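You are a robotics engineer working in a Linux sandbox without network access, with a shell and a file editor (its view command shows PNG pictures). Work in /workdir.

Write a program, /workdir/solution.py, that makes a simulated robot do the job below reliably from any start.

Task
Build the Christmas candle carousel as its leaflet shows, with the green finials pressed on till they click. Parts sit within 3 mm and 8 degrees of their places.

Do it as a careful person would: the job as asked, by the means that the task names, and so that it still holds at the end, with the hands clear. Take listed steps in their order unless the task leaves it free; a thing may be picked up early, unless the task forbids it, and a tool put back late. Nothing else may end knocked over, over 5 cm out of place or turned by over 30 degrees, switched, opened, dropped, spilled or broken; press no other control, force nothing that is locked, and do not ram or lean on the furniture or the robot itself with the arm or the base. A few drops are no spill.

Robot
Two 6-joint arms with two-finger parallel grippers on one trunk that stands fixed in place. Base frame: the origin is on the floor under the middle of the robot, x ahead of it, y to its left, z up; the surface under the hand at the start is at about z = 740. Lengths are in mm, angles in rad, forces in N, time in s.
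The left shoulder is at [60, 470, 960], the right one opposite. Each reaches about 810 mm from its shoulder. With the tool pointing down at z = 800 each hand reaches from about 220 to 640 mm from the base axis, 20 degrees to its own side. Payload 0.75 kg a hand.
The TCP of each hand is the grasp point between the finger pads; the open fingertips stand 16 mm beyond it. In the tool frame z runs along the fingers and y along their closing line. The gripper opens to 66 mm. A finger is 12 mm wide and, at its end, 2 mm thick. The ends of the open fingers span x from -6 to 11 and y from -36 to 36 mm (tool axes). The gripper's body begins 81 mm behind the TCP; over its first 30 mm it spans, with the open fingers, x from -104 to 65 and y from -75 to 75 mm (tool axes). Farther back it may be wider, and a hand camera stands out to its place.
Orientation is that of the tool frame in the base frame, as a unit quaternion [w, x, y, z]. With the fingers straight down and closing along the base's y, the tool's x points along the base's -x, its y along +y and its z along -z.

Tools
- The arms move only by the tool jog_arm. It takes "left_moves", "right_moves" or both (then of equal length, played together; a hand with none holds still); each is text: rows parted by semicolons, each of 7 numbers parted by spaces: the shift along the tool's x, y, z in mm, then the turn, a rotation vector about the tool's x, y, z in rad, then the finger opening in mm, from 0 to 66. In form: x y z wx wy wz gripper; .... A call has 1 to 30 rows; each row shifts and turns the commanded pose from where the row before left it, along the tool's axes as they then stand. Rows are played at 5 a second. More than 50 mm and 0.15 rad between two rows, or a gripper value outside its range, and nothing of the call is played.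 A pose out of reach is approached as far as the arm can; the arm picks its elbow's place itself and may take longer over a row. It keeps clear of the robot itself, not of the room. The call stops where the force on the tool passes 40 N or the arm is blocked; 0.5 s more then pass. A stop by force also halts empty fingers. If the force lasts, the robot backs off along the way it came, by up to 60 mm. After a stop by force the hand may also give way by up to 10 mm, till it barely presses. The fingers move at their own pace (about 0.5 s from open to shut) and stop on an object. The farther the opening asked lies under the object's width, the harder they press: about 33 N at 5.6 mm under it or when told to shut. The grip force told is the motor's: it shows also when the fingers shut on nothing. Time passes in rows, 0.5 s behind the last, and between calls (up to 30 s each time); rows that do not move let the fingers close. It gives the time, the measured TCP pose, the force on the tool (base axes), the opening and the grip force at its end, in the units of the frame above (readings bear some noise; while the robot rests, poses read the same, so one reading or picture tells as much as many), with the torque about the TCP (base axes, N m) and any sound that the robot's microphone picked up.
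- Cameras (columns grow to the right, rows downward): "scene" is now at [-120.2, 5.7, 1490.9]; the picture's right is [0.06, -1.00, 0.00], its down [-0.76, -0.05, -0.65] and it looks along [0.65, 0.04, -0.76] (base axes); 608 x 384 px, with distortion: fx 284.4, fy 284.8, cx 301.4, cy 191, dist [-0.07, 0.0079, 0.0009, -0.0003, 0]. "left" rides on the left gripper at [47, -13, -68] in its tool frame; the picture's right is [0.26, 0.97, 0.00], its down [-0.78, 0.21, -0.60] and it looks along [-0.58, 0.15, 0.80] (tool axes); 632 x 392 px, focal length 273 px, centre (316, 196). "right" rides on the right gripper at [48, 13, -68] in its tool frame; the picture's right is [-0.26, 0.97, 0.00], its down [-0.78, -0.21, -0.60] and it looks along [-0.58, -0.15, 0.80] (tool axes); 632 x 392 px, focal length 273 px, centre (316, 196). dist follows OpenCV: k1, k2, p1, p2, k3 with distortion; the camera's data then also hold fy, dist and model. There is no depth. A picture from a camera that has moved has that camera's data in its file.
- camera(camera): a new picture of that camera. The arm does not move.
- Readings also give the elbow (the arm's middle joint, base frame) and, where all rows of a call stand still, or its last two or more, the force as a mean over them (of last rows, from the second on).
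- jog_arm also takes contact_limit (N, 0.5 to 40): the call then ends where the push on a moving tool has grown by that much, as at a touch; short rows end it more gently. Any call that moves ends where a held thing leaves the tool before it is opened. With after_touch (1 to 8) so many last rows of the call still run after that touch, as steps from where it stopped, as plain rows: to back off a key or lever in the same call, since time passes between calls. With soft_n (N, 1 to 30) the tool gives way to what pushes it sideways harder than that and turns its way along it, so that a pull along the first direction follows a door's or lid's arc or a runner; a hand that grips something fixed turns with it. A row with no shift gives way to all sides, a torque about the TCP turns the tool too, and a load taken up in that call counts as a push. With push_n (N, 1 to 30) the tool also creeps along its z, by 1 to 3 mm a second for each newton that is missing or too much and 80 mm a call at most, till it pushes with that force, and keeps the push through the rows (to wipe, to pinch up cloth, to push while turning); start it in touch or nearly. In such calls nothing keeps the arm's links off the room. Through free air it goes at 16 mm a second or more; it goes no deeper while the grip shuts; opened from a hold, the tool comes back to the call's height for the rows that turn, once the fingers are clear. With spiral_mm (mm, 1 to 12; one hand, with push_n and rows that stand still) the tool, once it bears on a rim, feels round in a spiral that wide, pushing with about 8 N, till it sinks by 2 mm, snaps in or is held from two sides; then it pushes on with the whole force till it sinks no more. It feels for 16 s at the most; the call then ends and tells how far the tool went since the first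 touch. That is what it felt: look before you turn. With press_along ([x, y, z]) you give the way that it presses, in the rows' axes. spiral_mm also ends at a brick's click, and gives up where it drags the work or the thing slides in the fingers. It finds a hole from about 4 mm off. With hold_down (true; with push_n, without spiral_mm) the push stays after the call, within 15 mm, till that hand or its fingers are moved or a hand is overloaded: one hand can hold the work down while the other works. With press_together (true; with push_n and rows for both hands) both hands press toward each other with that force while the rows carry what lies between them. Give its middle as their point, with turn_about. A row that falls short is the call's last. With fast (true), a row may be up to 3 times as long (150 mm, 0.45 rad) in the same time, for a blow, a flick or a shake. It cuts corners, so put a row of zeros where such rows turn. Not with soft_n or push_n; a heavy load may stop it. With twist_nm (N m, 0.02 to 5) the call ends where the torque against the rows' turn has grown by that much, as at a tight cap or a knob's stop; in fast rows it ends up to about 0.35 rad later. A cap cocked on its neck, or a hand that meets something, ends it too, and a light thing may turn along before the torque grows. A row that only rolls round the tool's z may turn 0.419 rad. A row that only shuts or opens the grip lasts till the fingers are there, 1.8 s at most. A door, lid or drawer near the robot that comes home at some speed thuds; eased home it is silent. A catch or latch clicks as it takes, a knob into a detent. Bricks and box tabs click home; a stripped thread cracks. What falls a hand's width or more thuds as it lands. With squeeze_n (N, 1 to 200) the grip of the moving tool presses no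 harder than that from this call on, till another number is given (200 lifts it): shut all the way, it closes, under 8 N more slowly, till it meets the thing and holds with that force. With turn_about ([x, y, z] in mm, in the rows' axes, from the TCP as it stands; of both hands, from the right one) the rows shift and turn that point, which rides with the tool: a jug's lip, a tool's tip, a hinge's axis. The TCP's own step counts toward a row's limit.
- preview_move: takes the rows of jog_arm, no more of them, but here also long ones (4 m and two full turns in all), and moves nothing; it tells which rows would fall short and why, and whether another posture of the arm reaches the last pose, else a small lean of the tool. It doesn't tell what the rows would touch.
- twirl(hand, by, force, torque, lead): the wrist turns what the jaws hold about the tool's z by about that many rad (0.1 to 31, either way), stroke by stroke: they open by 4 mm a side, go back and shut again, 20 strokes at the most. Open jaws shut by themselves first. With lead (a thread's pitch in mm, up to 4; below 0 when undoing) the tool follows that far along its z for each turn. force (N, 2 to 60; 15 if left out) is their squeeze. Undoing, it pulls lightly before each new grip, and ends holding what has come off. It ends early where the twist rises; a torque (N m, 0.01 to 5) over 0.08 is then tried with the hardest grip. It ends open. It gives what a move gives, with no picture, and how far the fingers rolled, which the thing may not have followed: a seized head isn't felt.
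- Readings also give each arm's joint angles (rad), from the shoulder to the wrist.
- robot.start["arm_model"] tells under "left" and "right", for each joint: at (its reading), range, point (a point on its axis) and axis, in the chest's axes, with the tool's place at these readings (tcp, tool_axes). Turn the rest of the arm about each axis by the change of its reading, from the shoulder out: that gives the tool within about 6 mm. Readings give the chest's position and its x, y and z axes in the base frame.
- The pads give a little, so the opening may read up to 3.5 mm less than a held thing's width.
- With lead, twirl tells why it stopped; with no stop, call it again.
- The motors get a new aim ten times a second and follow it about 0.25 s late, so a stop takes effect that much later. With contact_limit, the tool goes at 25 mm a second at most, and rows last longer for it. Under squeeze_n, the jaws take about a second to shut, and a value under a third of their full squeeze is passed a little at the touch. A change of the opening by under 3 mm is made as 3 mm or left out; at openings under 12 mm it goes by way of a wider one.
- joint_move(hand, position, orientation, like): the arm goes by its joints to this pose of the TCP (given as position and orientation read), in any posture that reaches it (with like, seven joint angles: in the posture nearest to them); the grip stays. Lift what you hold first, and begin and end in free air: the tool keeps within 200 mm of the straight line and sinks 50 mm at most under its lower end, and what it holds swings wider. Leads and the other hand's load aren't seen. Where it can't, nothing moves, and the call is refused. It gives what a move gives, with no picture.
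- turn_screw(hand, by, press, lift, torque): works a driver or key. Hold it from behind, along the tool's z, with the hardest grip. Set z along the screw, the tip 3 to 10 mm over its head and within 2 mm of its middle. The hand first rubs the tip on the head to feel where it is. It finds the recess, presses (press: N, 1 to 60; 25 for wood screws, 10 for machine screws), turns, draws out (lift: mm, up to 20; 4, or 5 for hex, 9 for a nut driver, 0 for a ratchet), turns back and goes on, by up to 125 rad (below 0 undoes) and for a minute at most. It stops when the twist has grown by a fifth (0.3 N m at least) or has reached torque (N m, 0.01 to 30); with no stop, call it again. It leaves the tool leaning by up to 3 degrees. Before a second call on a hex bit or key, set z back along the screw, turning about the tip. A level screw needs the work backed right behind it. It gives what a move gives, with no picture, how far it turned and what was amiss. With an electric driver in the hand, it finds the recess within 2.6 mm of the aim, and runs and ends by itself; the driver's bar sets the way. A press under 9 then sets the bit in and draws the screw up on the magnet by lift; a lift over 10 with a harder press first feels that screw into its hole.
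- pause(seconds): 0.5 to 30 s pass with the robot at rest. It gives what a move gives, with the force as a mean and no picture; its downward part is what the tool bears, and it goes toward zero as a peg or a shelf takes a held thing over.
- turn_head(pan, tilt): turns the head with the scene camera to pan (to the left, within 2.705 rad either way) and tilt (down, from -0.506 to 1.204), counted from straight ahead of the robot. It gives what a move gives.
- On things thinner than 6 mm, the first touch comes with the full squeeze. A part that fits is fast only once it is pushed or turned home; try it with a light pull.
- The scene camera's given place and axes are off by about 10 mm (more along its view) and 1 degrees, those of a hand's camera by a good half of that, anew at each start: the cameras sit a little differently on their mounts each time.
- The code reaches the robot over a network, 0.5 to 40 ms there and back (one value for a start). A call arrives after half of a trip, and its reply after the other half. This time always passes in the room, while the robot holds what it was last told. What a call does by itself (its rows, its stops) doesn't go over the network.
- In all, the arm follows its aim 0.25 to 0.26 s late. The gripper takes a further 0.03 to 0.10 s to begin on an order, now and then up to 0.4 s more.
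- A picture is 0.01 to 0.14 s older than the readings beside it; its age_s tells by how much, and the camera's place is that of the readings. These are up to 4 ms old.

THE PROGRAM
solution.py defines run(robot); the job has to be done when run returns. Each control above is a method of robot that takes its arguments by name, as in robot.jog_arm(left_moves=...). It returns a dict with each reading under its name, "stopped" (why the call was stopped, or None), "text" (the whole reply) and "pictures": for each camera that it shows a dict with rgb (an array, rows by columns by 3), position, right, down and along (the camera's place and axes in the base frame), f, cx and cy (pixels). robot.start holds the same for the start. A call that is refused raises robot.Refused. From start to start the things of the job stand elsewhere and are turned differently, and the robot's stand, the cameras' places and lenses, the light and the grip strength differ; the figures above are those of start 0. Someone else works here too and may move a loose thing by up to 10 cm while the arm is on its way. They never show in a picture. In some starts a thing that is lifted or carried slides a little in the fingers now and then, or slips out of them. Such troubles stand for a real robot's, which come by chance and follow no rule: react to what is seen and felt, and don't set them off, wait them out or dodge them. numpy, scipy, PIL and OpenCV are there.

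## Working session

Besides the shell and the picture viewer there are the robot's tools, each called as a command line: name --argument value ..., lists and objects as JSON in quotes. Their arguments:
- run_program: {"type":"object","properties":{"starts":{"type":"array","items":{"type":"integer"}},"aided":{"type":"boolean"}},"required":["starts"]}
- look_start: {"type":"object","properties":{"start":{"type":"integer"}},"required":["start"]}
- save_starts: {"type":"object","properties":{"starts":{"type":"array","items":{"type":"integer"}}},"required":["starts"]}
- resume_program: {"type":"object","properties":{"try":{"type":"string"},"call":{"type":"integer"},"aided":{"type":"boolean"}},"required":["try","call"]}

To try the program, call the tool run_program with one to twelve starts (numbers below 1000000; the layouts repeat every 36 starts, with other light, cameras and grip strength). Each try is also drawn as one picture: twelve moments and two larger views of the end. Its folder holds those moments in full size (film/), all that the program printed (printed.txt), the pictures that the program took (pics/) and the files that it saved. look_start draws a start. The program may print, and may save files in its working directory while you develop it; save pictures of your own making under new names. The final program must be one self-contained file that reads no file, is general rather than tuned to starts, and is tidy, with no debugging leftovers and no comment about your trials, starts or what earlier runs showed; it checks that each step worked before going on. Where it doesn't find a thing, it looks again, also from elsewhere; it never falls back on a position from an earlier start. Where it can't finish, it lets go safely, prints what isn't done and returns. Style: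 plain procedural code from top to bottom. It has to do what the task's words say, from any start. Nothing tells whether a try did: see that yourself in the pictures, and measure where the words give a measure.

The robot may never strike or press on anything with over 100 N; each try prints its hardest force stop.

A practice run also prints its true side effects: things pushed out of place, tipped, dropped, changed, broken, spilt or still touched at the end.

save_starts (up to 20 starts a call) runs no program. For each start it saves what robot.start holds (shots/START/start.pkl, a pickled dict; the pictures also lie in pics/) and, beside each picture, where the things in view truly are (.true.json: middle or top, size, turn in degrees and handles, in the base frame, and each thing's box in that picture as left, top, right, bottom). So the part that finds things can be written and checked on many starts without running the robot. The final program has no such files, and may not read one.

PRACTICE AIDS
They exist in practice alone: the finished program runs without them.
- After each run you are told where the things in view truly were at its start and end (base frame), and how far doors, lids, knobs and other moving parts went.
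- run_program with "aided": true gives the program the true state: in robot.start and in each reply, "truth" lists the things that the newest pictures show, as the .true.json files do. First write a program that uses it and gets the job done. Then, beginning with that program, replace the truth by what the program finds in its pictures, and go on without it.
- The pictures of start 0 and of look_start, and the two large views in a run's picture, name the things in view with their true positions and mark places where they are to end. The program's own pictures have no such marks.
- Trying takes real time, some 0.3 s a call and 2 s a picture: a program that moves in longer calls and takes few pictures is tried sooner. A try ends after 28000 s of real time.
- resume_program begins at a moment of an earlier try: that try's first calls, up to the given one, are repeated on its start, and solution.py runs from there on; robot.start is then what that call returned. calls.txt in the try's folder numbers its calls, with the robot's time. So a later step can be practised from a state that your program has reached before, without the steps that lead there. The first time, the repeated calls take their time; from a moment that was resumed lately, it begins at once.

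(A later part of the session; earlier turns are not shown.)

```bash
cd /workdir && sed -n 932,1348p solution.py
```

```text
# ---------------------------------------------------------------- looking

def table_tint(view):
    """The camera's colour cast, from the grey table."""
    pixels = project(view, apply(inverse(world(view)), grid(range(260, 660, 10), range(-420, 420, 10), [TABLE_TOP])))
    colours = lookup(view['smooth'], pixels[in_sight(view, pixels)][None])[0]
    colours = colours[colours[:, 1] > 0.5 * np.percentile(colours[:, 1], 90)]
    colours = colours / colours.mean(1, keepdims=True)
    return np.median(colours[colours[:, 2] >= np.percentile(colours[:, 2], 92) - 0.06], 0)


def look_from_head(robot):
    picture = robot.camera(camera='scene')['pictures']['scene']
    lens = np.array([[picture['f'], 0, picture['cx']], [0, picture.get('fy', picture['f']), picture['cy']], [0, 0, 1]])
    ideal = lens.copy()
    ideal[1, 1] = picture['f']
    T = shift(picture['position'])
    T[:3, :3] = Rotation.from_matrix(np.c_[picture['right'], picture['down'], picture['along']]).as_matrix()
    rgb = cv2.undistort(picture['rgb'], lens, np.array(picture.get('dist', np.zeros(5))), None, ideal)
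    optics = picture['f'], (picture['cx'] - 0.5, picture['cy'] - 0.5), T
    rgb = rgb / table_tint(make_view(rgb, *optics))
    view = make_view(rgb, *optics)
    return view


def look(arm, masked=True):
    """A picture of the hand's camera. Its parent is the tool, on which a held thing then hangs too."""
    picture = arm['robot'].camera(camera=arm['name'])['pictures'][arm['name']]
    tool = node(tool_at(arm, arm['q']), finger_shape(arm['width']))
    rgb = picture['rgb'] / arm['tint']
    view = make_view(rgb, picture['f'], (picture['cx'] - 0.5, picture['cy'] - 0.5), arm['mount'], tool)
    if arm['held'] is not None:
        arm['held']['parent'] = tool
    if masked:
        view['free'] &= ~covered_by(view, [dict(tool, shape=finger_shape(arm['width'], 0.9))], 3)
    return view


def outlooks(arm, target, ranges, banks=(0,)):
    """Places of the hand's camera that have the target in the free middle of the picture, with joints and ranges."""
    eye = arm['mount'][:3, 3]
    spin, tilt, bank, distance, bent = grid(around(24), np.arange(-0.52, 0.95, 0.17), banks, ranges, (1, -1)).T
    poses = (shift(target) @ rz(spin) @ ry(-tilt) @ rx(bank) @ POINTING_DOWN
             @ shift(-eye - np.outer(distance, unit([0, 0, 55] - eye))))
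    return apply(poses, eye), joints_for(arm, poses, bent), distance


def viewpoint(arm, target, ranges, slope, azimuth=None, others=(), ignored=(), sights=None):
    """Joint readings from which the hand's camera sees the target from one of the ranges, looking down by about this
    slope and, if given, along about one of these azimuths. The others are further things to keep clear of, and the
    ignored ones do not count as hiding the sights."""
    eyes, q, distance = outlooks(arm, target, ranges)
    gaze = unit(target - eyes)
    cost = (strain(arm, q, steering=False) + 4 * (np.arcsin(-gaze[:, 2]) - slope) ** 2
            + np.abs(distance - ranges[0]) / 80 + 0.1 * np.abs(q - arm['q']).sum(1))
    if azimuth is not None:
        cost += 2 * (wrap(heading(gaze)[:, None] - np.ravel(azimuth)) ** 2).min(1)
    few = np.argsort(cost)[:min(400, np.isfinite(cost).sum())]
    if len(few):
        things = obstacles() + list(others) + arm_bulk(other_arm(arm))
        gap = np.min([room(arm, q[few], width, things, None, 12) for width in (arm['width'], 66)], 0)
        cost = cost[few] + np.where(gap < 7, np.inf, 0.15 * (12 - gap))
        for aim in [target] if sights is None else sights:
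            line = aim + np.linspace(0.08, 0.9, 32)[:, None, None] * (eyes[few] - aim)
            cost += 0.5 * (6 - distances(line, obstacles(*ignored) + list(others), 6).min(0))
        if np.isfinite(cost.min()):
            return q[few[cost.argmin()]]
    raise Trouble('the %s hand has no view of the place' % arm['name'])


def look_at(arm, target, ranges, slope, azimuth=None, **more):
    travel(arm, viewpoint(arm, target, ranges, slope, azimuth, **more))
    grip(arm, 66)
    return look(arm)


def view_of(target, ranges, slope, **more):
    """A view of the target from the free hand that gets there more easily."""
    for arm in sorted(ARMS, key=lambda arm: length(arm['shoulder'] - target)):
        if arm['held'] is None:
            with suppress(Trouble):
                park(other_arm(arm))
                return look_at(arm, target, ranges, slope, **more)
    raise Trouble('neither hand has a view of the place')


# ---------------------------------------------------------------- finding things

def describe(count, colour, heart, tilts=(0,), spins=(0,), depth=0, proof=0.45):
    """A kind of thing: how many there are, its main colour and the height of that colour's middle, the tilts (degrees)
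    in which it may rest, the turns about its axis that look different, how deep it may stand in a hole, and how well
    pictures must bear it out."""
    return dict(count=count, colour=colour, heart=heart, tilts=np.radians(tilts), spins=np.array(spins), depth=depth,
                proof=proof)


KINDS = dict(base=describe(1, WOOD, 17, spins=around(8, np.pi / 2)),
             board=describe(1, WOOD, 18, spins=around(30, np.pi)),
             rack=describe(1, WOOD, 18, spins=around(15, np.pi / 2)),
             leaflet=describe(1, PALE, 150, proof=0.4),
             cross=describe(1, RED, 11, spins=around(12, np.pi / 2), proof=0.4),
             rotor=describe(1, RED, 18, spins=around(5, np.pi / 4), proof=0.33),
             platform=describe(1, WOOD, 40, (0, 15, 37, 106), around(8, 2 * np.pi / 3), depth=11.5),
             pillar=describe(4, WOOD, 85, (0, 9, 50, 72, 90), depth=11.8, proof=0.7),
             candle=describe(4, CREAM, 37, (0, 15, 70, 90), depth=11.8, proof=0.58),
             singer=describe(3, RED, 14, (0, 91.5, 36, 62, 118, 145)),
             finial=describe(4, GREEN, 10, (0, 99, 50, 140, 180)))
UPRIGHT = 0.4  # a part that leans by less than this still stands in its hole
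TOOL_DOUBT = np.array([0.6, 0.6, 0.6, 0.002, 0.002, 0.002])


def standing_on(kind, T, floor):
    """The pose T, raised or lowered till a thing of this kind touches the floor."""
    radius, height = SHAPES[kind]['cones'][:, 4:6].T
    return rise(floor - (height * T[2, 2] - radius * np.sin(lean(T))).min(initial=0) - T[2, 3]) @ T


def stances(kind):
    """The ways in which a thing of this kind may rest on a floor at height 0."""
    about, found = KINDS[kind], []
    for tilt in about['tilts']:
        headings = around(int(np.sin(tilt) * (8 + SHAPES[kind]['reach'] / 2))) if tilt else about['spins']
        floors = {0, -about['depth'] * (tilt < UPRIGHT)}
        found += [standing_on(kind, rz(a) @ ry(tilt), floor) for a in headings for floor in floors]
    return np.array(found)


def every(kind):
    return [thing for thing in THINGS if thing['kind'] == kind]


def in_place(kind):
    return [part for part in every(kind) if part['seated']]


def the(kind):
    return every(kind)[0]


def make_thing(kind, T, parent=None):
    return node(T, SHAPES[kind], parent, kind=kind, seated=False, sure=False, presses=0, rescues=0)


def heart(thing):
    return apply(world(thing), [0, 0, KINDS[thing['kind']]['heart']])


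def loosely(thing, sideways, upward, tilt, spin):
    """A thing with the spread of its pose, given in the room's axes, as fit wants it."""
    axes = np.kron(np.eye(2), world(thing)[:3, :3])
    return thing, axes.T @ np.diag(np.square([sideways, sideways, upward, tilt, tilt, spin])) @ axes


def backdrop():
    return SURROUNDINGS[:1] + THINGS


def skin_of(view, thing, edges, scene):
    """Points on a thing that the view should show, with their colours."""
    T = inverse(world(view)) @ world(thing)
    pixels = project(view, apply(T, edges['local']))
    rays = sight(view, grid(*np.linspace(pixels.min(0), pixels.max(0), 16)[1:-1].T))
    depth, colour, owner = cast_all(view, scene, rays)
    return apply(inverse(T), rays[owner == 0] * depth[owner == 0, None]), colour[owner == 0]


def likeness(view, thing, scene, shifts):
    """For the thing shifted by each of these: how well its edges and how well its colours agree with the view."""
    scene = [thing] + [other for other in scene if other is not thing]
    edges = edges_of(view, thing, scene, 5.0)
    if len(edges['local']) < 6:
        return np.zeros((2, len(shifts)))
    skin, colours = skin_of(view, thing, edges, scene)
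    to_camera = inverse(world(view))
    moved = (shifts @ to_camera[:3, :3].T).astype(np.float32)
    on_edge, on_skin = (project(view, apply(to_camera @ world(thing), points).astype(np.float32)[:, None] + moved)
                        for points in (edges['local'], skin))
    seen = in_sight(view, on_skin)
    agree = (seen & (value_at(view['colours'], on_skin) >> colours[:, None])).sum(0)
    return np.array([edge_scores(view, edges, on_edge), agree / (0.7 * seen.sum(0) + 0.3 * len(skin) + 1)])


def covered_by(view, things, margin):
    """Which pixels of the view these things cover."""
    height, width = view['free'].shape
    rows, columns = np.arange(1, height, 3), np.arange(1, width, 3)
    owner = cast_all(view, things, sight(view, grid(rows, columns)[:, ::-1]))[2].reshape(len(rows), len(columns))
    covered = cv2.resize((owner >= 0).astype(np.float32), (width, height))
    return cv2.dilate(covered, np.ones((2 * margin + 1,) * 2)) > 0.5


def on_level(view, pixels, height):
    """Where the rays of these pixels meet a level plane."""
    camera = world(view)
    rays = sight(view, pixels) @ camera[:3, :3].T
    return camera[:3, 3] + rays * (height - camera[2, 3]) / np.minimum(rays[:, 2:], -1e-3)


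def flat_things():
    return every('base') + every('rack') + every('board')


def floor_under(points):
    """Height of the table, board or base under the points."""
    return TABLE_TOP + BOARD * (distances(points * [1, 1, 0] + [0, 0, TABLE_TOP + 14], flat_things()) < 1)


def sunk(thing):
    """How deep a thing seems to stick in the floor under it."""
    return (standing_on(thing['kind'], world(thing), floor_under(heart(thing))) - world(thing))[2, 3]


def oddness(part):
    """What a part's score loses if it seems to stick deep in the table, a board, the base or the surroundings."""
    T = world(part)
    return 0.25 * ((standing_on(part['kind'], T, TABLE_TOP) - T)[2, 3] > 6
                   or lean(T) < UPRIGHT and sunk(part) > KINDS[part['kind']]['depth'] + 6
                   or distances(heart(part), SURROUNDINGS[1:] + flat_things()) == 0)


def guesses(view, kind, middle, reach):
    """The poses, with their scores, in which the view is most like showing one more thing of this kind."""
    about, poses = KINDS[kind], stances(kind)
    hearts = apply(poses, [0, 0, about['heart']])
    view = dict(view, free=view['free'] & ~covered_by(view, resting(*flat_things()), 1))
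    mask = (view['colours'] >> about['colour']) & view['free']
    mask = cv2.morphologyEx(cv2.morphologyEx(mask, cv2.MORPH_OPEN, np.ones((3, 3))), cv2.MORPH_CLOSE, np.ones((13, 13)))
    pixels = np.argwhere(mask[::2, ::2])[:, ::-1] * 2
    tile = pixels // 60 @ [1, 100]
    found = []
    for floor in (TABLE_TOP, TABLE_TOP + BOARD) if kind in STEPS else (TABLE_TOP,):
        places = on_level(view, pixels, floor + np.median(hearts[:, 2]))
        inside = (np.abs(places[:, :2] - middle) < reach).all(1)
        for number in np.unique(tile[inside & (floor_under(places) == floor)]):
            for stance, to_heart in zip(poses, hearts):
                feet = on_level(view, pixels[inside & (tile == number)], floor + to_heart[2]) - to_heart
                thing = make_thing(kind, shift(feet.mean(0)) @ stance)
                edges, colours = likeness(view, thing, SURROUNDINGS[:1] + flat_things(), feet - feet.mean(0))
                score = edges * colours ** 2
                found.append((score.max(), shift(feet[score.argmax()]) @ stance))
    return sorted(found, key=lambda guess: -guess[0])[:60]


def seek(view, thing, sideways, upward=0, spins=(0,)):
    """The pose near a thing's own at which the view is most like showing it."""
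    T = world(thing)
    step = max(2 * length(T[:3, 3] - world(view)[:3, 3]) / view['f'], sideways / 14)
    across = np.arange(-sideways, sideways + step / 2, step)
    shifts = grid(across, across, np.linspace(-upward, upward, 2 * int(upward / step / 2) + 1))
    best, best_score = T, 0
    for spin in spins:
        trial = node(shift(T[:3, 3]) @ rz(spin) @ shift(-T[:3, 3]) @ T, thing['shape'])
        edges, colours = likeness(view, trial, [other for other in backdrop() if other is not thing], shifts)
        score = edges * colours ** 2 * (1 - 0.1 * (length(shifts) / sideways) ** 2)
        if score.max() > best_score:
            best, best_score = shift(shifts[score.argmax()]) @ trial['T'], score.max()
    return best


def support(views, thing):
    """How well, from 0 to 1, the views bear out that the thing is where it is thought to be."""
    scene = [thing] + [other for other in backdrop() if other is not thing]
    total, weights = 0.0, 0.2
    for view in views:
        edges = edges_of(view, thing, scene)
        if len(edges['local']):
            pixels = project(view, apply(inverse(world(view)) @ world(thing), edges['local']))
            offset, distinct = find_edges(view, edges, pixels, 3)
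            hits = np.average(np.minimum(1.5 * distinct, 1) * np.clip(2 - np.abs(offset), 0, 1),
                              weights=np.where(edges['crease'], 0.2, 1))
            weight = min(len(pixels) / 60, 2)
            total += weight * hits * min(1.15 * likeness(view, thing, scene, np.zeros((1, 3)))[1, 0], 1)
            weights += weight
    return total / weights


def best_views(views, thing, count):
    scene = [thing] + [other for other in backdrop() if other is not thing]
    return sorted(views, key=lambda view: -len(edges_of(view, thing, scene, 5.0)['local']))[:count]


def refine(views, thing):
    """Fits a resting thing to the views that show it best, and returns how well they bear it out."""
    tilt = 0.003 if thing['kind'] not in STEPS else 0.02 if lean(world(thing)) < 0.05 else 0.15
    views = best_views(views, thing, 5)
    fit(views[:4], [thing], [loosely(thing, 6, 1 + 15 * tilt, tilt, 0.3)], backdrop(), (6, 4, 3, 2))
    return support(views, thing)


def track(views, thing, reach, spins=(0,)):
    """Looks for a known thing within reach of its place; tells whether it is there, and then notes its pose."""
    start = thing['T']
    trials = [(min(KINDS[thing['kind']]['proof'] - 0.05, 0.42), start)]
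    for view in best_views(views, thing, 2):
        hang(thing, thing['parent'], seek(view, thing, reach, 0, spins))
        trials.append((refine(views, thing), thing['T']))
        thing['T'] = start
    thing['T'] = max(trials, key=lambda trial: trial[0])[1]
    return thing['T'] is not start


def missing(kind):
    return KINDS[kind]['count'] - len(every(kind))


def candidates(view, views, kind, middle, reach):
    """Things of a kind that this view may show, the one that all the views bear out best first."""
    found = []
    for score, T in guesses(view, kind, middle, reach):
        thing = make_thing(kind, T)
        if score > 0.17 and len(found) < 20 and sum(length(heart(thing) - heart(other)) < 20 for _, other in found) < 7:
            refine([view], thing)
            found.append((refine(views, thing) - oddness(thing), thing))
    return sorted(found, key=lambda entry: -entry[0])


def table_area():
    """The middle and the half lengths of the table's part on which things may lie."""
    return the('base')['home']['T'][:2, 3] + [0, 70], np.array([230, 520])


def spot(view, views, kind):
    """Adds the missing things of a kind that this view shows; returns the best of the doubtful ones, if any."""
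    taken, doubtful = [], []
    for score, thing in candidates(view, views, kind, *table_area()):
        ray = unit(apply(inverse(world(view)), [heart(thing)]))
        if missing(kind) and distances(heart(thing), resting()) > 2 and cast_all(view, taken, ray)[2] < 0:
            if score > KINDS[kind]['proof']:
                taken.append(thing)
                THINGS.append(thing)
            elif score > max(0.6 * KINDS[kind]['proof'], 0.28):
                doubtful.append(dict(thing, promise=score))
    return doubtful[:1]


def stock_rack(views):
    """Adds the pillars and candles in the rack's holes, whichever way round the rack lies."""
    stocks = [[make_thing(kind, rz(a) @ shift([x, y, BOARD - KINDS[kind]['depth']]), the('rack'))
               for kind, x in (('pillar', 81), ('candle', 27)) for y in (-81, -27, 27, 81)] for a in around(4)]
    THINGS.extend(max(stocks, key=lambda stock: sum(support(views, thing) for thing in stock)))


def look_closely(part):
    """Looks at a part from two sides, and keeps it among the things only if it is there. Returns the views."""
    kind, middle, views, azimuth = part['kind'], heart(part), [], None
    for slope in (1.2, 0.7):
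        with suppress(Trouble):
            views.append(view_of(middle, (150, 190, 240, 300), slope, azimuth=azimuth, ignored=[part]))
            azimuth = heading(middle - world(views[0])[:3, 3]) + np.array([-1.4, 1.4])
    score = refine(views, part) - oddness(part) if track(views, part, 15) else 0
    proof = KINDS[kind]['proof'] - 0.05
    needed = 0 if among(part, THINGS) and lean(world(part)) < UPRIGHT else proof
    THINGS[:] = [thing for thing in THINGS if thing is not part]
    for view in views if score < 0.75 or kind == 'finial' else []:
        for better, other in candidates(view, views, kind, middle[:2], 35)[:1]:
            if better > max(score, proof):
                score = better
                hang(part, None, other['T'])
    if score > needed:
        part['sure'] = True
        THINGS.append(part)
    return views


def hunt(kinds, middle, views):
    """Looks the table over, first round the middle, till no thing of these kinds is missing."""
    cells = grid(*(np.arange(place - half + 20, place + half - 10, 20) for place, half in zip(*table_area())), [0])
    cells[:, 2] = floor_under(cells) + 10
    unseen = 0.01 + np.exp(-(length(cells[:, :2] - middle[:2]) / 150) ** 2)
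    nearness = np.exp(-(length(cells[:, None] - cells) / 50) ** 2)
    used, doubtful, tried = 0, [], []
    for number in range(20):
        for view in views[used:]:
            for kind in filter(missing, kinds):
                doubtful += spot(view, views, kind)
            points = apply(inverse(world(view)), cells)
            shown = in_sight(view, project(view, points)) & (cast_all(view, THINGS, unit(points))[0] > length(points))
            unseen *= 1 - shown * np.minimum(0.8, (200 / length(points)) ** 2)
        if not any(map(missing, kinds)):
            return
        used = len(views)
        doubtful = [part for part in doubtful
                    if missing(part['kind']) and distances(heart(part), resting() + tried) > 5]
        if doubtful and number % 2 == 0:
            doubtful.sort(key=lambda part: part['promise'] - length(heart(part) - middle) / 1500)
            tried.append(doubtful.pop())
            views += look_closely(tried[-1])
        else:
            best = np.argmax(nearness @ unseen * np.sqrt(unseen))
            sights = cells[np.argsort(-nearness[best] * unseen)[:3]]
            unseen *= 1 - 0.4 * nearness[best]
            with suppress(Trouble):
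                views.append(view_of(cells[best], (200, 240, 290, 340), (1.3, 0.9)[number % 2], sights=sights))
    raise Trouble('not to be found: ' + ', '.join(filter(missing, kinds)))


def examine(part):
    """Makes sure of where a part is."""
    hunt([part['kind']], heart(part), look_closely(part))


def find_cloth(views):
    """Adds to the surroundings the space that looks yellow from all sides."""
    cells = grid(range(260, 760, 16), range(-560, 860, 16), TABLE_TOP + np.arange(10, 110, 10))
    seen, yellow = np.zeros((2, len(cells)))
    for view in views:
        mask = cv2.morphologyEx((view['colours'] >> YELLOW) & 1, cv2.MORPH_CLOSE, np.ones((15, 15)))
        pixels = project(view, apply(inverse(world(view)), cells))
        seen += in_sight(view, pixels)
        yellow += in_sight(view, pixels) & value_at(cv2.morphologyEx(mask, cv2.MORPH_OPEN, np.ones((11, 11))), pixels)
    solid = (yellow >= np.maximum(0.8 * seen, 3)) & (floor_under(cells) == TABLE_TOP)
    filled = cells[np.minimum.accumulate(solid.reshape(-1, 10), 1).ravel()]
    columns = {(x, y): (x, y, 0, 0, 11, TABLE_TOP, z + 5) for x, y, z in filled}
    if columns:
        SURROUNDINGS.append(node(np.eye(4), make_shape(bulk=list(columns.values()))))
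```

```bash
cd /workdir && sed -n 1349,1777p solution.py
```

```text
# ---------------------------------------------------------------- calibrating the arms

def find_layout(robot):
    """Finds the base and the boards with the head's camera."""
    SURROUNDINGS[:] = [node(shift([560, 0, TABLE_TOP]), slab(400, 900, -40, 0, PALE)),
                       node(shift([0, 0, TABLE_TOP]), slab(175, 560, 0, 160))]
    SURROUNDINGS.extend(node(shift(arm['shoulder']), slab(60, 60, -80, 45)) for arm in ARMS)
    unseen = [node(shift([560, 0, TABLE_TOP]), slab(130, 600, 0, 180)),
              node(shift([650, -600, TABLE_TOP]), slab(300, 200, 0, 600))]
    SURROUNDINGS.extend(unseen)
    for arm in ARMS:
        park(arm)
    for pan, tilt in ((0, 0.85), (0.2, 0.75), (-0.2, 0.95)):
        hear(robot.turn_head(pan=pan, tilt=tilt))
        view = look_from_head(robot)
        THINGS.clear()
        for kind in ('board', 'base', 'rack'):
            unused = dict(view, free=view['free'] & ~covered_by(view, THINGS, 0))
            for score, T in guesses(unused, kind, (470, 60), (280, 640))[:1]:
                if score > 0.2:
                    THINGS.append(make_thing(kind, T))
                    fit([view], THINGS[-1:], [loosely(THINGS[-1], 10, 0.1, 0.001, 0.1)], backdrop(), (3, 3, 2))
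        if len(THINGS) == 3:
            return view
    raise Trouble('the base and the boards are not to be seen')


def finger_contrast(view, shifts):
    """For the camera shifted by each of these: the share of the fingertips' outline that parts dark from bright."""
    edges = edges_of(view, view['parent'], [view['parent']])
    near = (edges['outward'] != 0) & (edges['local'][:, 2] > -10)
    pixels = project(view, apply(inverse(view['T']), edges['local'][near])[:, None] - shifts)
    step = 2.5 * (edges['outward'][:, None] * edges['normals'])[near, None]
    inside, outside = (lookup(view['smooth'], places).max(2) for places in (pixels - step, pixels + step))
    return np.mean(outside > 1.5 * inside + 15, 0)


def find_mount(arm):
    """Finds where the camera sits on the hand from how it sees the fingers; tells whether they were clear."""
    view = look(arm, masked=False)
    across, depths = np.arange(-15, 15, 0.7), np.arange(-32, 32, 1.5)
    contrasts = [finger_contrast(dict(view, T=view['T'] @ rise(depth)), grid(across, across, [0])) for depth in depths]
    view['T'] = view['T'] @ shift(grid(across, across, depths)[np.argmax(np.transpose(contrasts))])
    fit([view], [view['parent']], [(view, [5, 5, 5, 0.008, 0.008, 0.008])], reaches=(6, 4, 3, 2, 2))
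    clear = finger_contrast(view, np.zeros((1, 3)))[0] > 0.75
    if clear:
        arm.update(mount=view['T'], tint=table_tint(view))
    return clear


def solve_fixes():
    """Finds the arms' errors and the place of the base that best explain all fixes; returns the worst misfit."""
    base = the('base')
    start = base['T']
    own_spread = [0.02, 0.012, 0.012, 0.06, 0.04, 0.05, 1.2, 1, 1.5, 0.008, 0.008, 0.001, 3, 3, 3, 0.007, 0.007, 0.001]
    spread = np.r_[own_spread, own_spread, 30, 30, 0.1]

    def misses(x):
        values = x * spread
        base['T'] = start @ shift([values[36], values[37], 0]) @ rz(values[38])
        found = [x]
        for arm, (offsets, flange, footing) in zip(ARMS, values[:36].reshape(2, 3, 6)):
            arm.update(offsets=offsets, flange=twist(flange),
                       footing=shift(arm['shoulder']) @ twist(footing) @ shift(-arm['shoulder']))
            if arm['fixes']:
                q, seen, weight = map(np.array, zip(*arm['fixes']))
                found.append((weight @ between(base['T'] @ seen, tool_at(arm, q))[..., None]).ravel())
        return np.concatenate(found)

    return np.abs(misses(least_squares(misses, np.zeros(39), loss='soft_l1', f_scale=2.5, max_nfev=25).x)).max()


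def take_fix(arm, view):
    """Notes where the tool stands to the base, as this view shows it, unless that is at odds with earlier fixes."""
    base, tool = the('base'), view['parent']
    T = seek(view, base, 56, 24, (-0.08, 0, 0.08)) if len(arm['fixes']) < 4 else seek(view, base, 20, 8)
    tool['T'] = base['T'] @ inverse(T) @ tool['T']
    for reaches in ((12, 10, 8, 6), (6, 4, 3, 2, 2)):
        spread = fit([view], [base], [(tool, [20, 20, 20, 0.08, 0.08, 0.08])], backdrop(), reaches)
    if base['share'] > 0.55:
        spread = spread + np.diag(np.square([0.25, 0.25, 0.25, 0.001, 0.001, 0.001]))
        arm['fixes'].append((arm['q'], inverse(base['T']) @ tool['T'], inverse(np.linalg.cholesky(spread))))
        if solve_fixes() > 6:
            arm['fixes'].pop()
            solve_fixes()


def calibrate(arm):
    """Looks at the base in postures that differ as much as may be."""
    middle = heart(the('base'))
    q = outlooks(arm, middle, (190, 250, 320, 390), (-0.5, 0, 0.5))[1]
    q = q[(strain(arm, q, steering=False) < 1) & (np.abs(q[:, 3]) < 1.7) & (np.abs(q[:, 5]) < 2.3)]
    q = q[room(arm, q, 66, obstacles(), None, 14) > 11]
    taken, mounted = [], False
    goal = viewpoint(arm, middle, (250, 300, 350), 0.9, heading(middle - arm['shoulder']))
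    while len(arm['fixes']) < 12 and len(taken) < 17:
        taken.append(goal)
        if route(arm, goal):
            travel(arm, goal)
            grip(arm, 66)
            mounted = mounted or find_mount(arm)
            if mounted:
                take_fix(arm, look(arm))
        novelty = length((q[:, None] - taken) * [2, 2, 1.5, 1, 1, 0.7]).min(1)
        goal = q[np.argmin(np.abs(novelty - 1.2 * (len(arm['fixes']) + 0.3)))]
    if len(arm['fixes']) < 9:
        raise Trouble('the %s arm could not be calibrated' % arm['name'])


def survey(robot):
    """Calibrates the arms and finds all things."""
    ARMS[:] = [make_arm(robot, 'left', 1), make_arm(robot, 'right', -1)]
    hear(robot.pause(seconds=0.5))
    head = find_layout(robot)
    base, rack, board = the('base'), the('rack'), the('board')
    middle = shift(base['T'][:3, 3])
    back_wall = node(middle @ shift([150, 0, 0]) @ ry(0.4) @ shift([100, 0, 0]), slab(100, 900, 0, 400))
    unseen = [node(middle @ shift([0, 450, 0]), slab(320, 340, 0, 140)),
              node(middle @ shift([0, -450, 0]), slab(320, 330, 0, 180))]
    beside_table = [node(middle @ shift([230, -725, 0]), slab(300, 200, 0, 600)),
                    node(middle @ shift([0, -700, 0]), slab(500, 200, 0, 110)),
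                    node(middle @ shift([0, 860, 0]), slab(500, 200, 0, 280))]
    SURROUNDINGS[-2:] = beside_table + [back_wall] + unseen
    for arm in ARMS:
        calibrate(arm)
        park(arm)
    base['home'] = node(base['T'])
    for item in (head, rack, board, *beside_table):
        item['T'] = shift(base['T'][:3, 3]) @ inverse(middle) @ item['T']
    right = [look_at(ARMS[1], heart(board) + [x, y, 0], (250, 290, 330), slope, azimuth)
             for x, y, slope, azimuth in ((0, 0, 0.85, 0), (-30, 0, 1.4, 0.5), (40, 0, 0.9, 1.3))]
    park(ARMS[1])
    left = [look_at(ARMS[0], heart(rack) + [x, y, 0], (240, 280, 320), slope, azimuth)
            for x, y, slope, azimuth in ((0, 0, 0.8, 0), (-80, 0, 1.4, 0), (70, -70, 1.4, 0), (110, 0, 0.9, -1.4),
                                         (60, 170, 1.5, 0), (90, 190, 0.4, 0), (90, 230, 0.9, 1.2))]
    if not (track(left, rack, 45, (-0.04, 0, 0.04)) and track(right, board, 45, (-0.04, 0, 0.04))):
        raise Trouble('the boards are not to be seen from the hands')
    fit([head], flat_things(), [(head, [20, 20, 20, 0.03, 0.03, 0.03])], backdrop(), (8, 6, 4, 3, 2))
    THINGS.append(make_thing('leaflet', shift(base['T'][:3, 3] + [185, -40, 0]) @ ry(0.56)))
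    del SURROUNDINGS[-2:]
    if track([head], the('leaflet'), 140, np.arange(-0.16, 0.17, 0.04)):
        SURROUNDINGS.pop()
    stock_rack(left)
    fit(left, [rack] + every('pillar') + every('candle'), [loosely(rack, 3, 0.5, 0.002, 0.03)], backdrop(), (4, 3, 2))
    for part in every('pillar') + every('candle'):
        part['sure'] = refine(left, part) > 0.5
    find_cloth(left + [head])
    hunt(('platform', 'cross', 'rotor'), heart(board), right)
    with suppress(Trouble):
        hunt(('singer', 'finial'), heart(rack), left)


# ---------------------------------------------------------------- choosing grasps and ways

def handling(gates, period, sides, banks=(0,)):
    """How a kind of part is handled. The gates are the heights over its seat at which it meets a hole or pin, and
    it fits again after a turn by the period. It is taken by its sides at (height, half width, how far the TCP stays
    short of its axis, least, best and most degrees between fingers and axis, cost), with one finger lower than the
    other by one of the banks."""
    grasps = [(rise(height) @ ry(-np.radians(tilt)) @ rx(bank), short, 2 * radius,
               cost + abs(tilt - best) / 120 + 2 * abs(bank))
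              for height, radius, short, least, best, most, cost in sides
              for tilt in np.arange(least, most + 1, 7.5) for bank in banks]
    places, short, widths, costs = map(np.array, zip(*grasps))
    return dict(gates=gates, period=period, widths=widths, costs=costs,
                grasps=places @ POINTING_DOWN @ shift([-PAD_X, 0, 0]) @ rise(-short))


ANY_TURN, TURNS, BACK_OFF, STAGE_COST = 1e-6, 48, 45.0, 1.5
HANDLING = dict(
    platform=handling([11], 2 * np.pi / 3, [(62, 6.85, 6, 30, 35, 70, 0), (40, 6.85, 6, 37.5, 45, 60, 0.1)]),
    singer=handling([9.4], ANY_TURN, [(18, 8.9, 6, -60, 25, 75, 0), (18, 8.9, 10.5, -120, 25, 150, 0.3),
                                      (8, 9.2, 10.5, 60, 90, 180, 0.8), (46, 5.6, 11, -90, 25, 120, 1.2)]),
    pillar=handling([11], ANY_TURN, [(88, 8.4, 5, -60, 20, 90, 0), (78, 8.3, 11, 45, 60, 120, 0.8)]),
    cross=handling([56.4, 17.5], np.pi / 2, [(16.5, 12.5, 10, -45, 0, 45, 0)]),
    finial=handling([10], ANY_TURN, [(7.5, 8.3, 10, -60, 0, 75, 0), (8, 8.3, 12, -120, 0, 180, 0.3)]),
    candle=handling([12.2], ANY_TURN, [(57, 7, 8, -60, 20, 90, 0), (47, 7, 12, 45, 60, 120, 0.8)]),
    rotor=handling([14.5], np.pi / 4, [(26, 8.9, 10, -45, 0, 45, 0)]),
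    cup=handling([], 2 * np.pi, [(8, 10.2, 12, -30, 0, 30, 0)]),
    lump=handling([], ANY_TURN, [(0, half, 11, -45, 0, 45, half / 40) for half in (9, 13, 22)], (-0.3, 0, 0.3)),
    knob=handling([], ANY_TURN, [(30.8, 0, 6, 74, 74, 74, 0), (30.8, 0, 6, -70, -70, -70, 0.2),
                                 (23.4, 0, 16, 0, 0, 0, 0.6)]))


def facing(T, like, period):
    """The pose T, turned about its axis by so many periods that it is most like the other."""
    D = inverse(T) @ like
    a = np.arctan2(D[1, 0] - D[0, 1], D[0, 0] + D[1, 1])
    return T @ rz(a - wrap(a, period))


def seats(kind):
    """Where the parts of a kind belong."""
    base, gates = the('base'), HANDLING[kind]['gates']
    if kind == 'platform':
        leftward = heading(apply(inverse(world(base)), ARMS[0]['shoulder']))
        return [node(rise(38.2) @ rz(leftward - wrap(leftward, np.pi / 6)), None, base, gates=gates)]
    if kind == 'cross':
        return [node(rise(131.6) @ rz(np.pi / 4), None, base, gates=gates)]
    if kind == 'finial':
        return [node(rise(120.3), None, pillar, gates=gates) for pillar in every('pillar')]
    bearer, places, height = dict(singer=('platform', PEGS, 0), pillar=('base', SOCKETS, 20.1),
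                                  candle=('base', CUPS, 19.3), rotor=('platform', [(0, 0)], 138.3))[kind]
    return [node(shift([x, y, height]), None, the(bearer), gates=gates) for x, y in places]


def free_seats(kind):
    """The empty seats, the farthest from the rack's side first."""
    taken = [world(part) for part in in_place(kind)]
    free = [seat for seat in seats(kind) if all(length((T - world(seat))[:3, 3]) > 12 for T in taken)]
    return sorted(free, key=lambda seat: -length(world(seat)[:3, 3] - ARMS[0]['shoulder']))


def offset(part, place):
    """Shift and tilt of a part from a place."""
    return between(facing(world(place), world(part), HANDLING[part['kind']]['period']), world(part))


def sits(part, place):
    """Whether a part is at a place. A finial stands higher till it is pressed home."""
    off = offset(part, place)
    return length(off[:3] * [1, 1, 0.4 if part['kind'] == 'finial' else 1]) < 2.7 and length(off[3:5]) < 0.12


def headroom(place):
    """How far above a place a part is clear of it."""
    return max(place.get('gates', []) + [12]) + 16


def owner_of(handle):
    """The thing to which a handle belongs; a part is its own handle."""
    return handle if among(handle, THINGS) else handle['parent']


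def closing_cost(arm, q, width, ignored):
    """A cost for what the fingers meet as they shut: they may brush a board's edge, but no other part."""
    cost = np.zeros(len(q))
    for things, price in ((resting(*ignored), 1.0), (resting(*ignored, *flat_things()), np.inf)):
        for narrower in (width / 2 + 8, 16):
            cost[room(arm, q, narrower, things, None, 1) < 0] += price
    return cost


def holds(part, place, ignored=()):
    """All ways to hold a part at a place: costs and openings by arm, bend of the wrist, turn and grasp."""
    about, T = HANDLING[part['kind']], world(place)
    for arm in ARMS:
        if arm['held'] is part:
            about = dict(about, grasps=inverse(part['T'])[None], widths=np.array([part['width']]), costs=np.zeros(1))
    if about['period'] == ANY_TURN and lean(T) > 0.2:
        T = T @ rz(heading(T[2]))
    at = T @ rz(around(TURNS))[:, None] @ about['grasps']
    path = np.array([at, at @ rise(-0.3 * BACK_OFF), at @ rise(-BACK_OFF),
                     rise(0.4 * headroom(place)) @ at, rise(headroom(place)) @ at])
    if place is part and lean(T) > UPRIGHT:
        path = rise(np.clip(sunk(part), -1, 5)) @ path
    things = obstacles(part, *ignored)
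    tried = sum(1.5 * np.exp(-(((at - failed) * [2, 2, 2, 0.05]) ** 2).sum((2, 3))) for failed in FAILED_HOLDS)
    costs, openings = np.full((2, 2, 2) + at.shape[:2], np.inf)
    for a, b in np.ndindex(2, 2):
        q = joints_for(ARMS[a], path, 1 - 2 * b)
        cost = strain(ARMS[a], q).max(0) + about['costs'] + tried + 0.3 * b
        turn, grasp = np.nonzero((cost < 6) & (np.abs(q - q[0]).max((0, 3)) < 0.7) & (at[..., 2, 2] < -0.05))
        for gap in (2.5, 4.5, 8) if len(turn) else ():
            width = about['widths'][grasp] + 2 * gap
            clear = room(ARMS[a], q[0, turn, grasp], width, things)
            few = clear > 0.6
            way = q[:, turn[few], grasp[few]]
            clear[few] = np.minimum(clear[few], room(ARMS[a], way[1:], width[few], things).min(0))
            total = np.where(clear > 0.6, cost[turn, grasp] + 2.5 / np.maximum(clear, 0.6) + 2 / gap - 0.5, np.inf)
            if place is part:
                total[few] += closing_cost(ARMS[a], way[0], width[few], [owner_of(part), *ignored])
            better = total < costs[a, b, turn, grasp]
            costs[a, b, turn[better], grasp[better]] = total[better]
            openings[a, b, turn[better], grasp[better]] = width[better]
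    steps = max(round(about['period'] / (2 * np.pi) * TURNS), 1)
    alike = costs.reshape(2, -1, steps, len(about['grasps']))
    return dict(part=part, place=place, tools=at, widths=about['widths'], openings=openings, alike=alike,
                least=alike.min(1))


def best_hold(table, a, step, grasp):
    """The best of the holds for this arm and grasp that have the part turned by this step within its period."""
    b, turn = divmod(table['alike'][a, :, step, grasp].argmin() * table['least'].shape[1] + step, TURNS)
    return dict(place=table['place'], tool=table['tools'][turn, grasp], bent=1 - 2 * b,
                width=table['widths'][grasp], opening=table['openings'][a, b, turn, grasp])


def carry_between(start, end):
    """The best way to take a part from one place to another: the arm, and a hold for each end."""
    choice = np.unravel_index((start['least'] + end['least']).argmin(), start['least'].shape)
    return ARMS[choice[0]], best_hold(start, *choice), best_hold(end, *choice)


def easiest(handles, extra=0, ignored=()):
    """The arm and the hold that take one of these handles most easily, each with its extra cost."""
    tables = [holds(handle, handle, ignored) for handle in handles]
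    costs = np.array([table['least'].min() for table in tables]) + extra
    if np.isinf(costs.min()):
        raise Trouble('there is no room for the hand')
    return carry_between(*[tables[costs.argmin()]] * 2)[:2]


def open_places(part):
    """Places with room all round, spread from left to right over the rack, the table and the board."""
    corners = np.concatenate([apply(world(the(flat)), SHAPES[flat]['lines'][:, :3]) for flat in ('rack', 'board')])
    edges = ConvexHull(corners[:, :2]).equations
    places = grid(range(280, 600, 12), range(-300, 520, 12), [0])
    places = places[(places[:, :2] @ edges[:, :2].T + edges[:, 2]).max(1) < -15]
    places[:, 2] = floor_under(places)
    even = (floor_under(places[:, None] + np.c_[ring(32, 12), np.zeros(12)]) == places[:, 2:]).all(1)
    places = places[even & (distances(places, every('base')) > 40)]
    free = distances(places + [0, 0, 10], resting(part, *flat_things()) + SURROUNDINGS[1:], 110)
    merit = np.where(free > 32, free - 0.12 * length(places - heart(the('base'))), -np.inf)
    found = []
    while np.isfinite(merit.max(initial=-np.inf)) and len(found) < 7:
        found.append(places[merit.argmax()])
        merit[length(places - found[-1]) < 70] = -np.inf
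        merit -= 25 * np.exp(-((places[:, 1] - found[-1][1]) / 150) ** 2)
    return found


def stages(part):
    """Places where a part can be put down for a new grasp or for the other hand."""
    kind = part['kind']
    if kind == 'platform':
        return [part['home']] if 'home' in part else []
    if kind == 'pillar' or kind == 'candle' and not free_seats('finial'):
        cups = [dict(cup, T=cup['T'] @ rise(1.2 * (kind == 'pillar')), gates=HANDLING[kind]['gates'])
                for cup in seats('candle')]
        return [cup for cup in cups if distances(apply(world(cup), [0, 0, 35]), resting(part)) > 8]
    lying = [rz(a) @ ry(KINDS[kind]['tilts'][1]) for a in around(4)] if kind in ('singer', 'finial') else []
    return [node(standing_on(kind, shift(place) @ stance, place[2]), gates=[])
            for place in open_places(part) for stance in [np.eye(4)] + lying]


def link_costs(starts, ends):
    return np.array([[(start['least'] + end['least']).min() for end in ends] for start in starts])


def stage_holds(part, away_from, by):
    """The holds at all stages for a part that are this far from those things."""
    taken = np.array([world(thing)[:3, 3] for thing in away_from])
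    return [holds(make_thing(part['kind'], None), place) for place in stages(part)
            if length(taken - world(place)[:3, 3]).min() > by]


def plan(parts, seat):
    """The next carry on the best way of one of the parts to the seat, or None if there is no way. Near parts go
    first, since they may be in the hand's way later."""
    starts, goals, stops = [holds(part, part) for part in parts], [holds(part, seat) for part in parts], []
    total = np.diag(link_costs(starts, goals))[:, None]
    if total.min() > 2 * STAGE_COST:
        stops = stage_holds(min(starts, key=lambda start: start['least'].min())['part'], parts, 45)
    if stops:
        onward, rest = link_costs(stops, stops) + STAGE_COST, link_costs(goals, stops) + STAGE_COST
        for _ in range(2):
            rest = np.minimum(rest, (rest[:, None] + onward).min(2))
        total = np.c_[total, link_costs(starts, stops) + rest]
    total = total + [[0.002 * length(heart(part) - world(seat)[:3, 3])] for part in parts]
    first, second = np.unravel_index(total.argmin(), total.shape)
    return carry_between(starts[first], [goals[first], *stops][second]) if np.isfinite(total.min()) else None


def plan_aside(parts, away_from, by=100):
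    """The easiest carry of one of the parts to a stage so far away from those things, or None."""
    starts = [holds(part, part) for part in parts]
    pairs = [(start, end) for start in starts for end in stage_holds(start['part'], away_from, by)
             if length(world(end['place'])[:2, 3] - heart(start['part'])[:2]) > 45]
    costs = [link_costs([start], [end]).min() + lean(world(end['place'])) for start, end in pairs]
    return carry_between(*pairs[np.argmin(costs)]) if np.isfinite(min(costs, default=np.inf)) else None


def lumps(part):
    """Handles by which a small or lying part can be lifted in any posture: round its middle and round its top."""
    if part['kind'] not in ('singer', 'finial') and lean(world(part)) < UPRIGHT:
        return []
    T = rise(np.clip(sunk(part), -1, 5)) @ world(part)
    middle, balls = apply(T, part['shape']['middle']), apply(T, balls_of(part['shape'])[:, :3])
    places = [middle] + [top for top in [balls[balls[:, 2].argmax()]] if top[2] > middle[2] + 3]
    return [node(inverse(world(part)) @ shift(place + [x, y, 0]), None, part, kind='lump', awry=np.hypot(x, y) / 6)
            for place in places for x, y in np.r_[[(0, 0)], ring(4, 4)]]


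def plan_rescue(part):
    """A carry that lifts a part, which cannot be taken in a proper way, by a lump into the open, or None."""
    starts = [holds(lump, lump) for lump in lumps(part) if part['rescues'] < 4]
    start = min(starts, key=lambda start: start['least'].min() + start['part']['awry'], default=None)
    if start is None or np.isinf(start['least'].min()):
        return None
    height = world(start['part'])[2, 3] - floor_under(heart(part))
    places = [place for place in open_places(part) if length(place - heart(part)) > 45]
    ends = [holds(start['part'], node(shift(place + [0, 0, height + 1]))) for place in places]
    costs = link_costs([start], ends)[0]
    return carry_between(start, ends[costs.argmin()]) if np.isfinite(costs.min(initial=np.inf)) else None


def access(part, gone):
    """The cost of getting hold of a part if these things were gone."""
    cost = holds(part, part, gone)['least'].min()
    return cost if cost < 5 else min([cost] + [holds(lump, lump, gone)['least'].min() + 4 for lump in lumps(part)])


def plan_clearing(part):
    """A carry that takes a loose neighbour out of the way to a part, or None if that is of no use."""
    near = [other for other in resting(part) if other['kind'] in ('pillar', 'candle', 'singer', 'finial')
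            and not other['seated'] and length((heart(other) - heart(part))[:2]) < 160]
    cost = access(part, near)
    for other in sorted(near, key=lambda other: -length((heart(other) - heart(part))[:2])):
        fewer = [thing for thing in near if thing is not other]
        cost_then = cost if np.isinf(cost) else access(part, fewer)
        if cost_then <= cost + 2:
            near, cost = fewer, cost_then
    return plan_aside(near, [part], 160) or plan_aside(near, [part])


def plan_held(arm, seat):
    """A hold that puts the held part on a stage, or else just above one or on the seat."""
    a, part = int(arm is ARMS[1]), arm['held']
    flat = [place for place in stages(part) if not place['gates']]
    for places in (stages(part), [dict(place, T=rise(4) @ place['T']) for place in flat], seat,
                   [dict(place, T=rise(15) @ place['T']) for place in flat], [part['home']]):
        tables = [holds(part, place) for place in places]
        costs = [table['least'][a, 0, 0] for table in tables]
        if np.isfinite(min(costs, default=np.inf)):
            return best_hold(tables[np.argmin(costs)], a, 0, 0)
    raise Trouble('there is no place for the %s' % part['kind'])
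```

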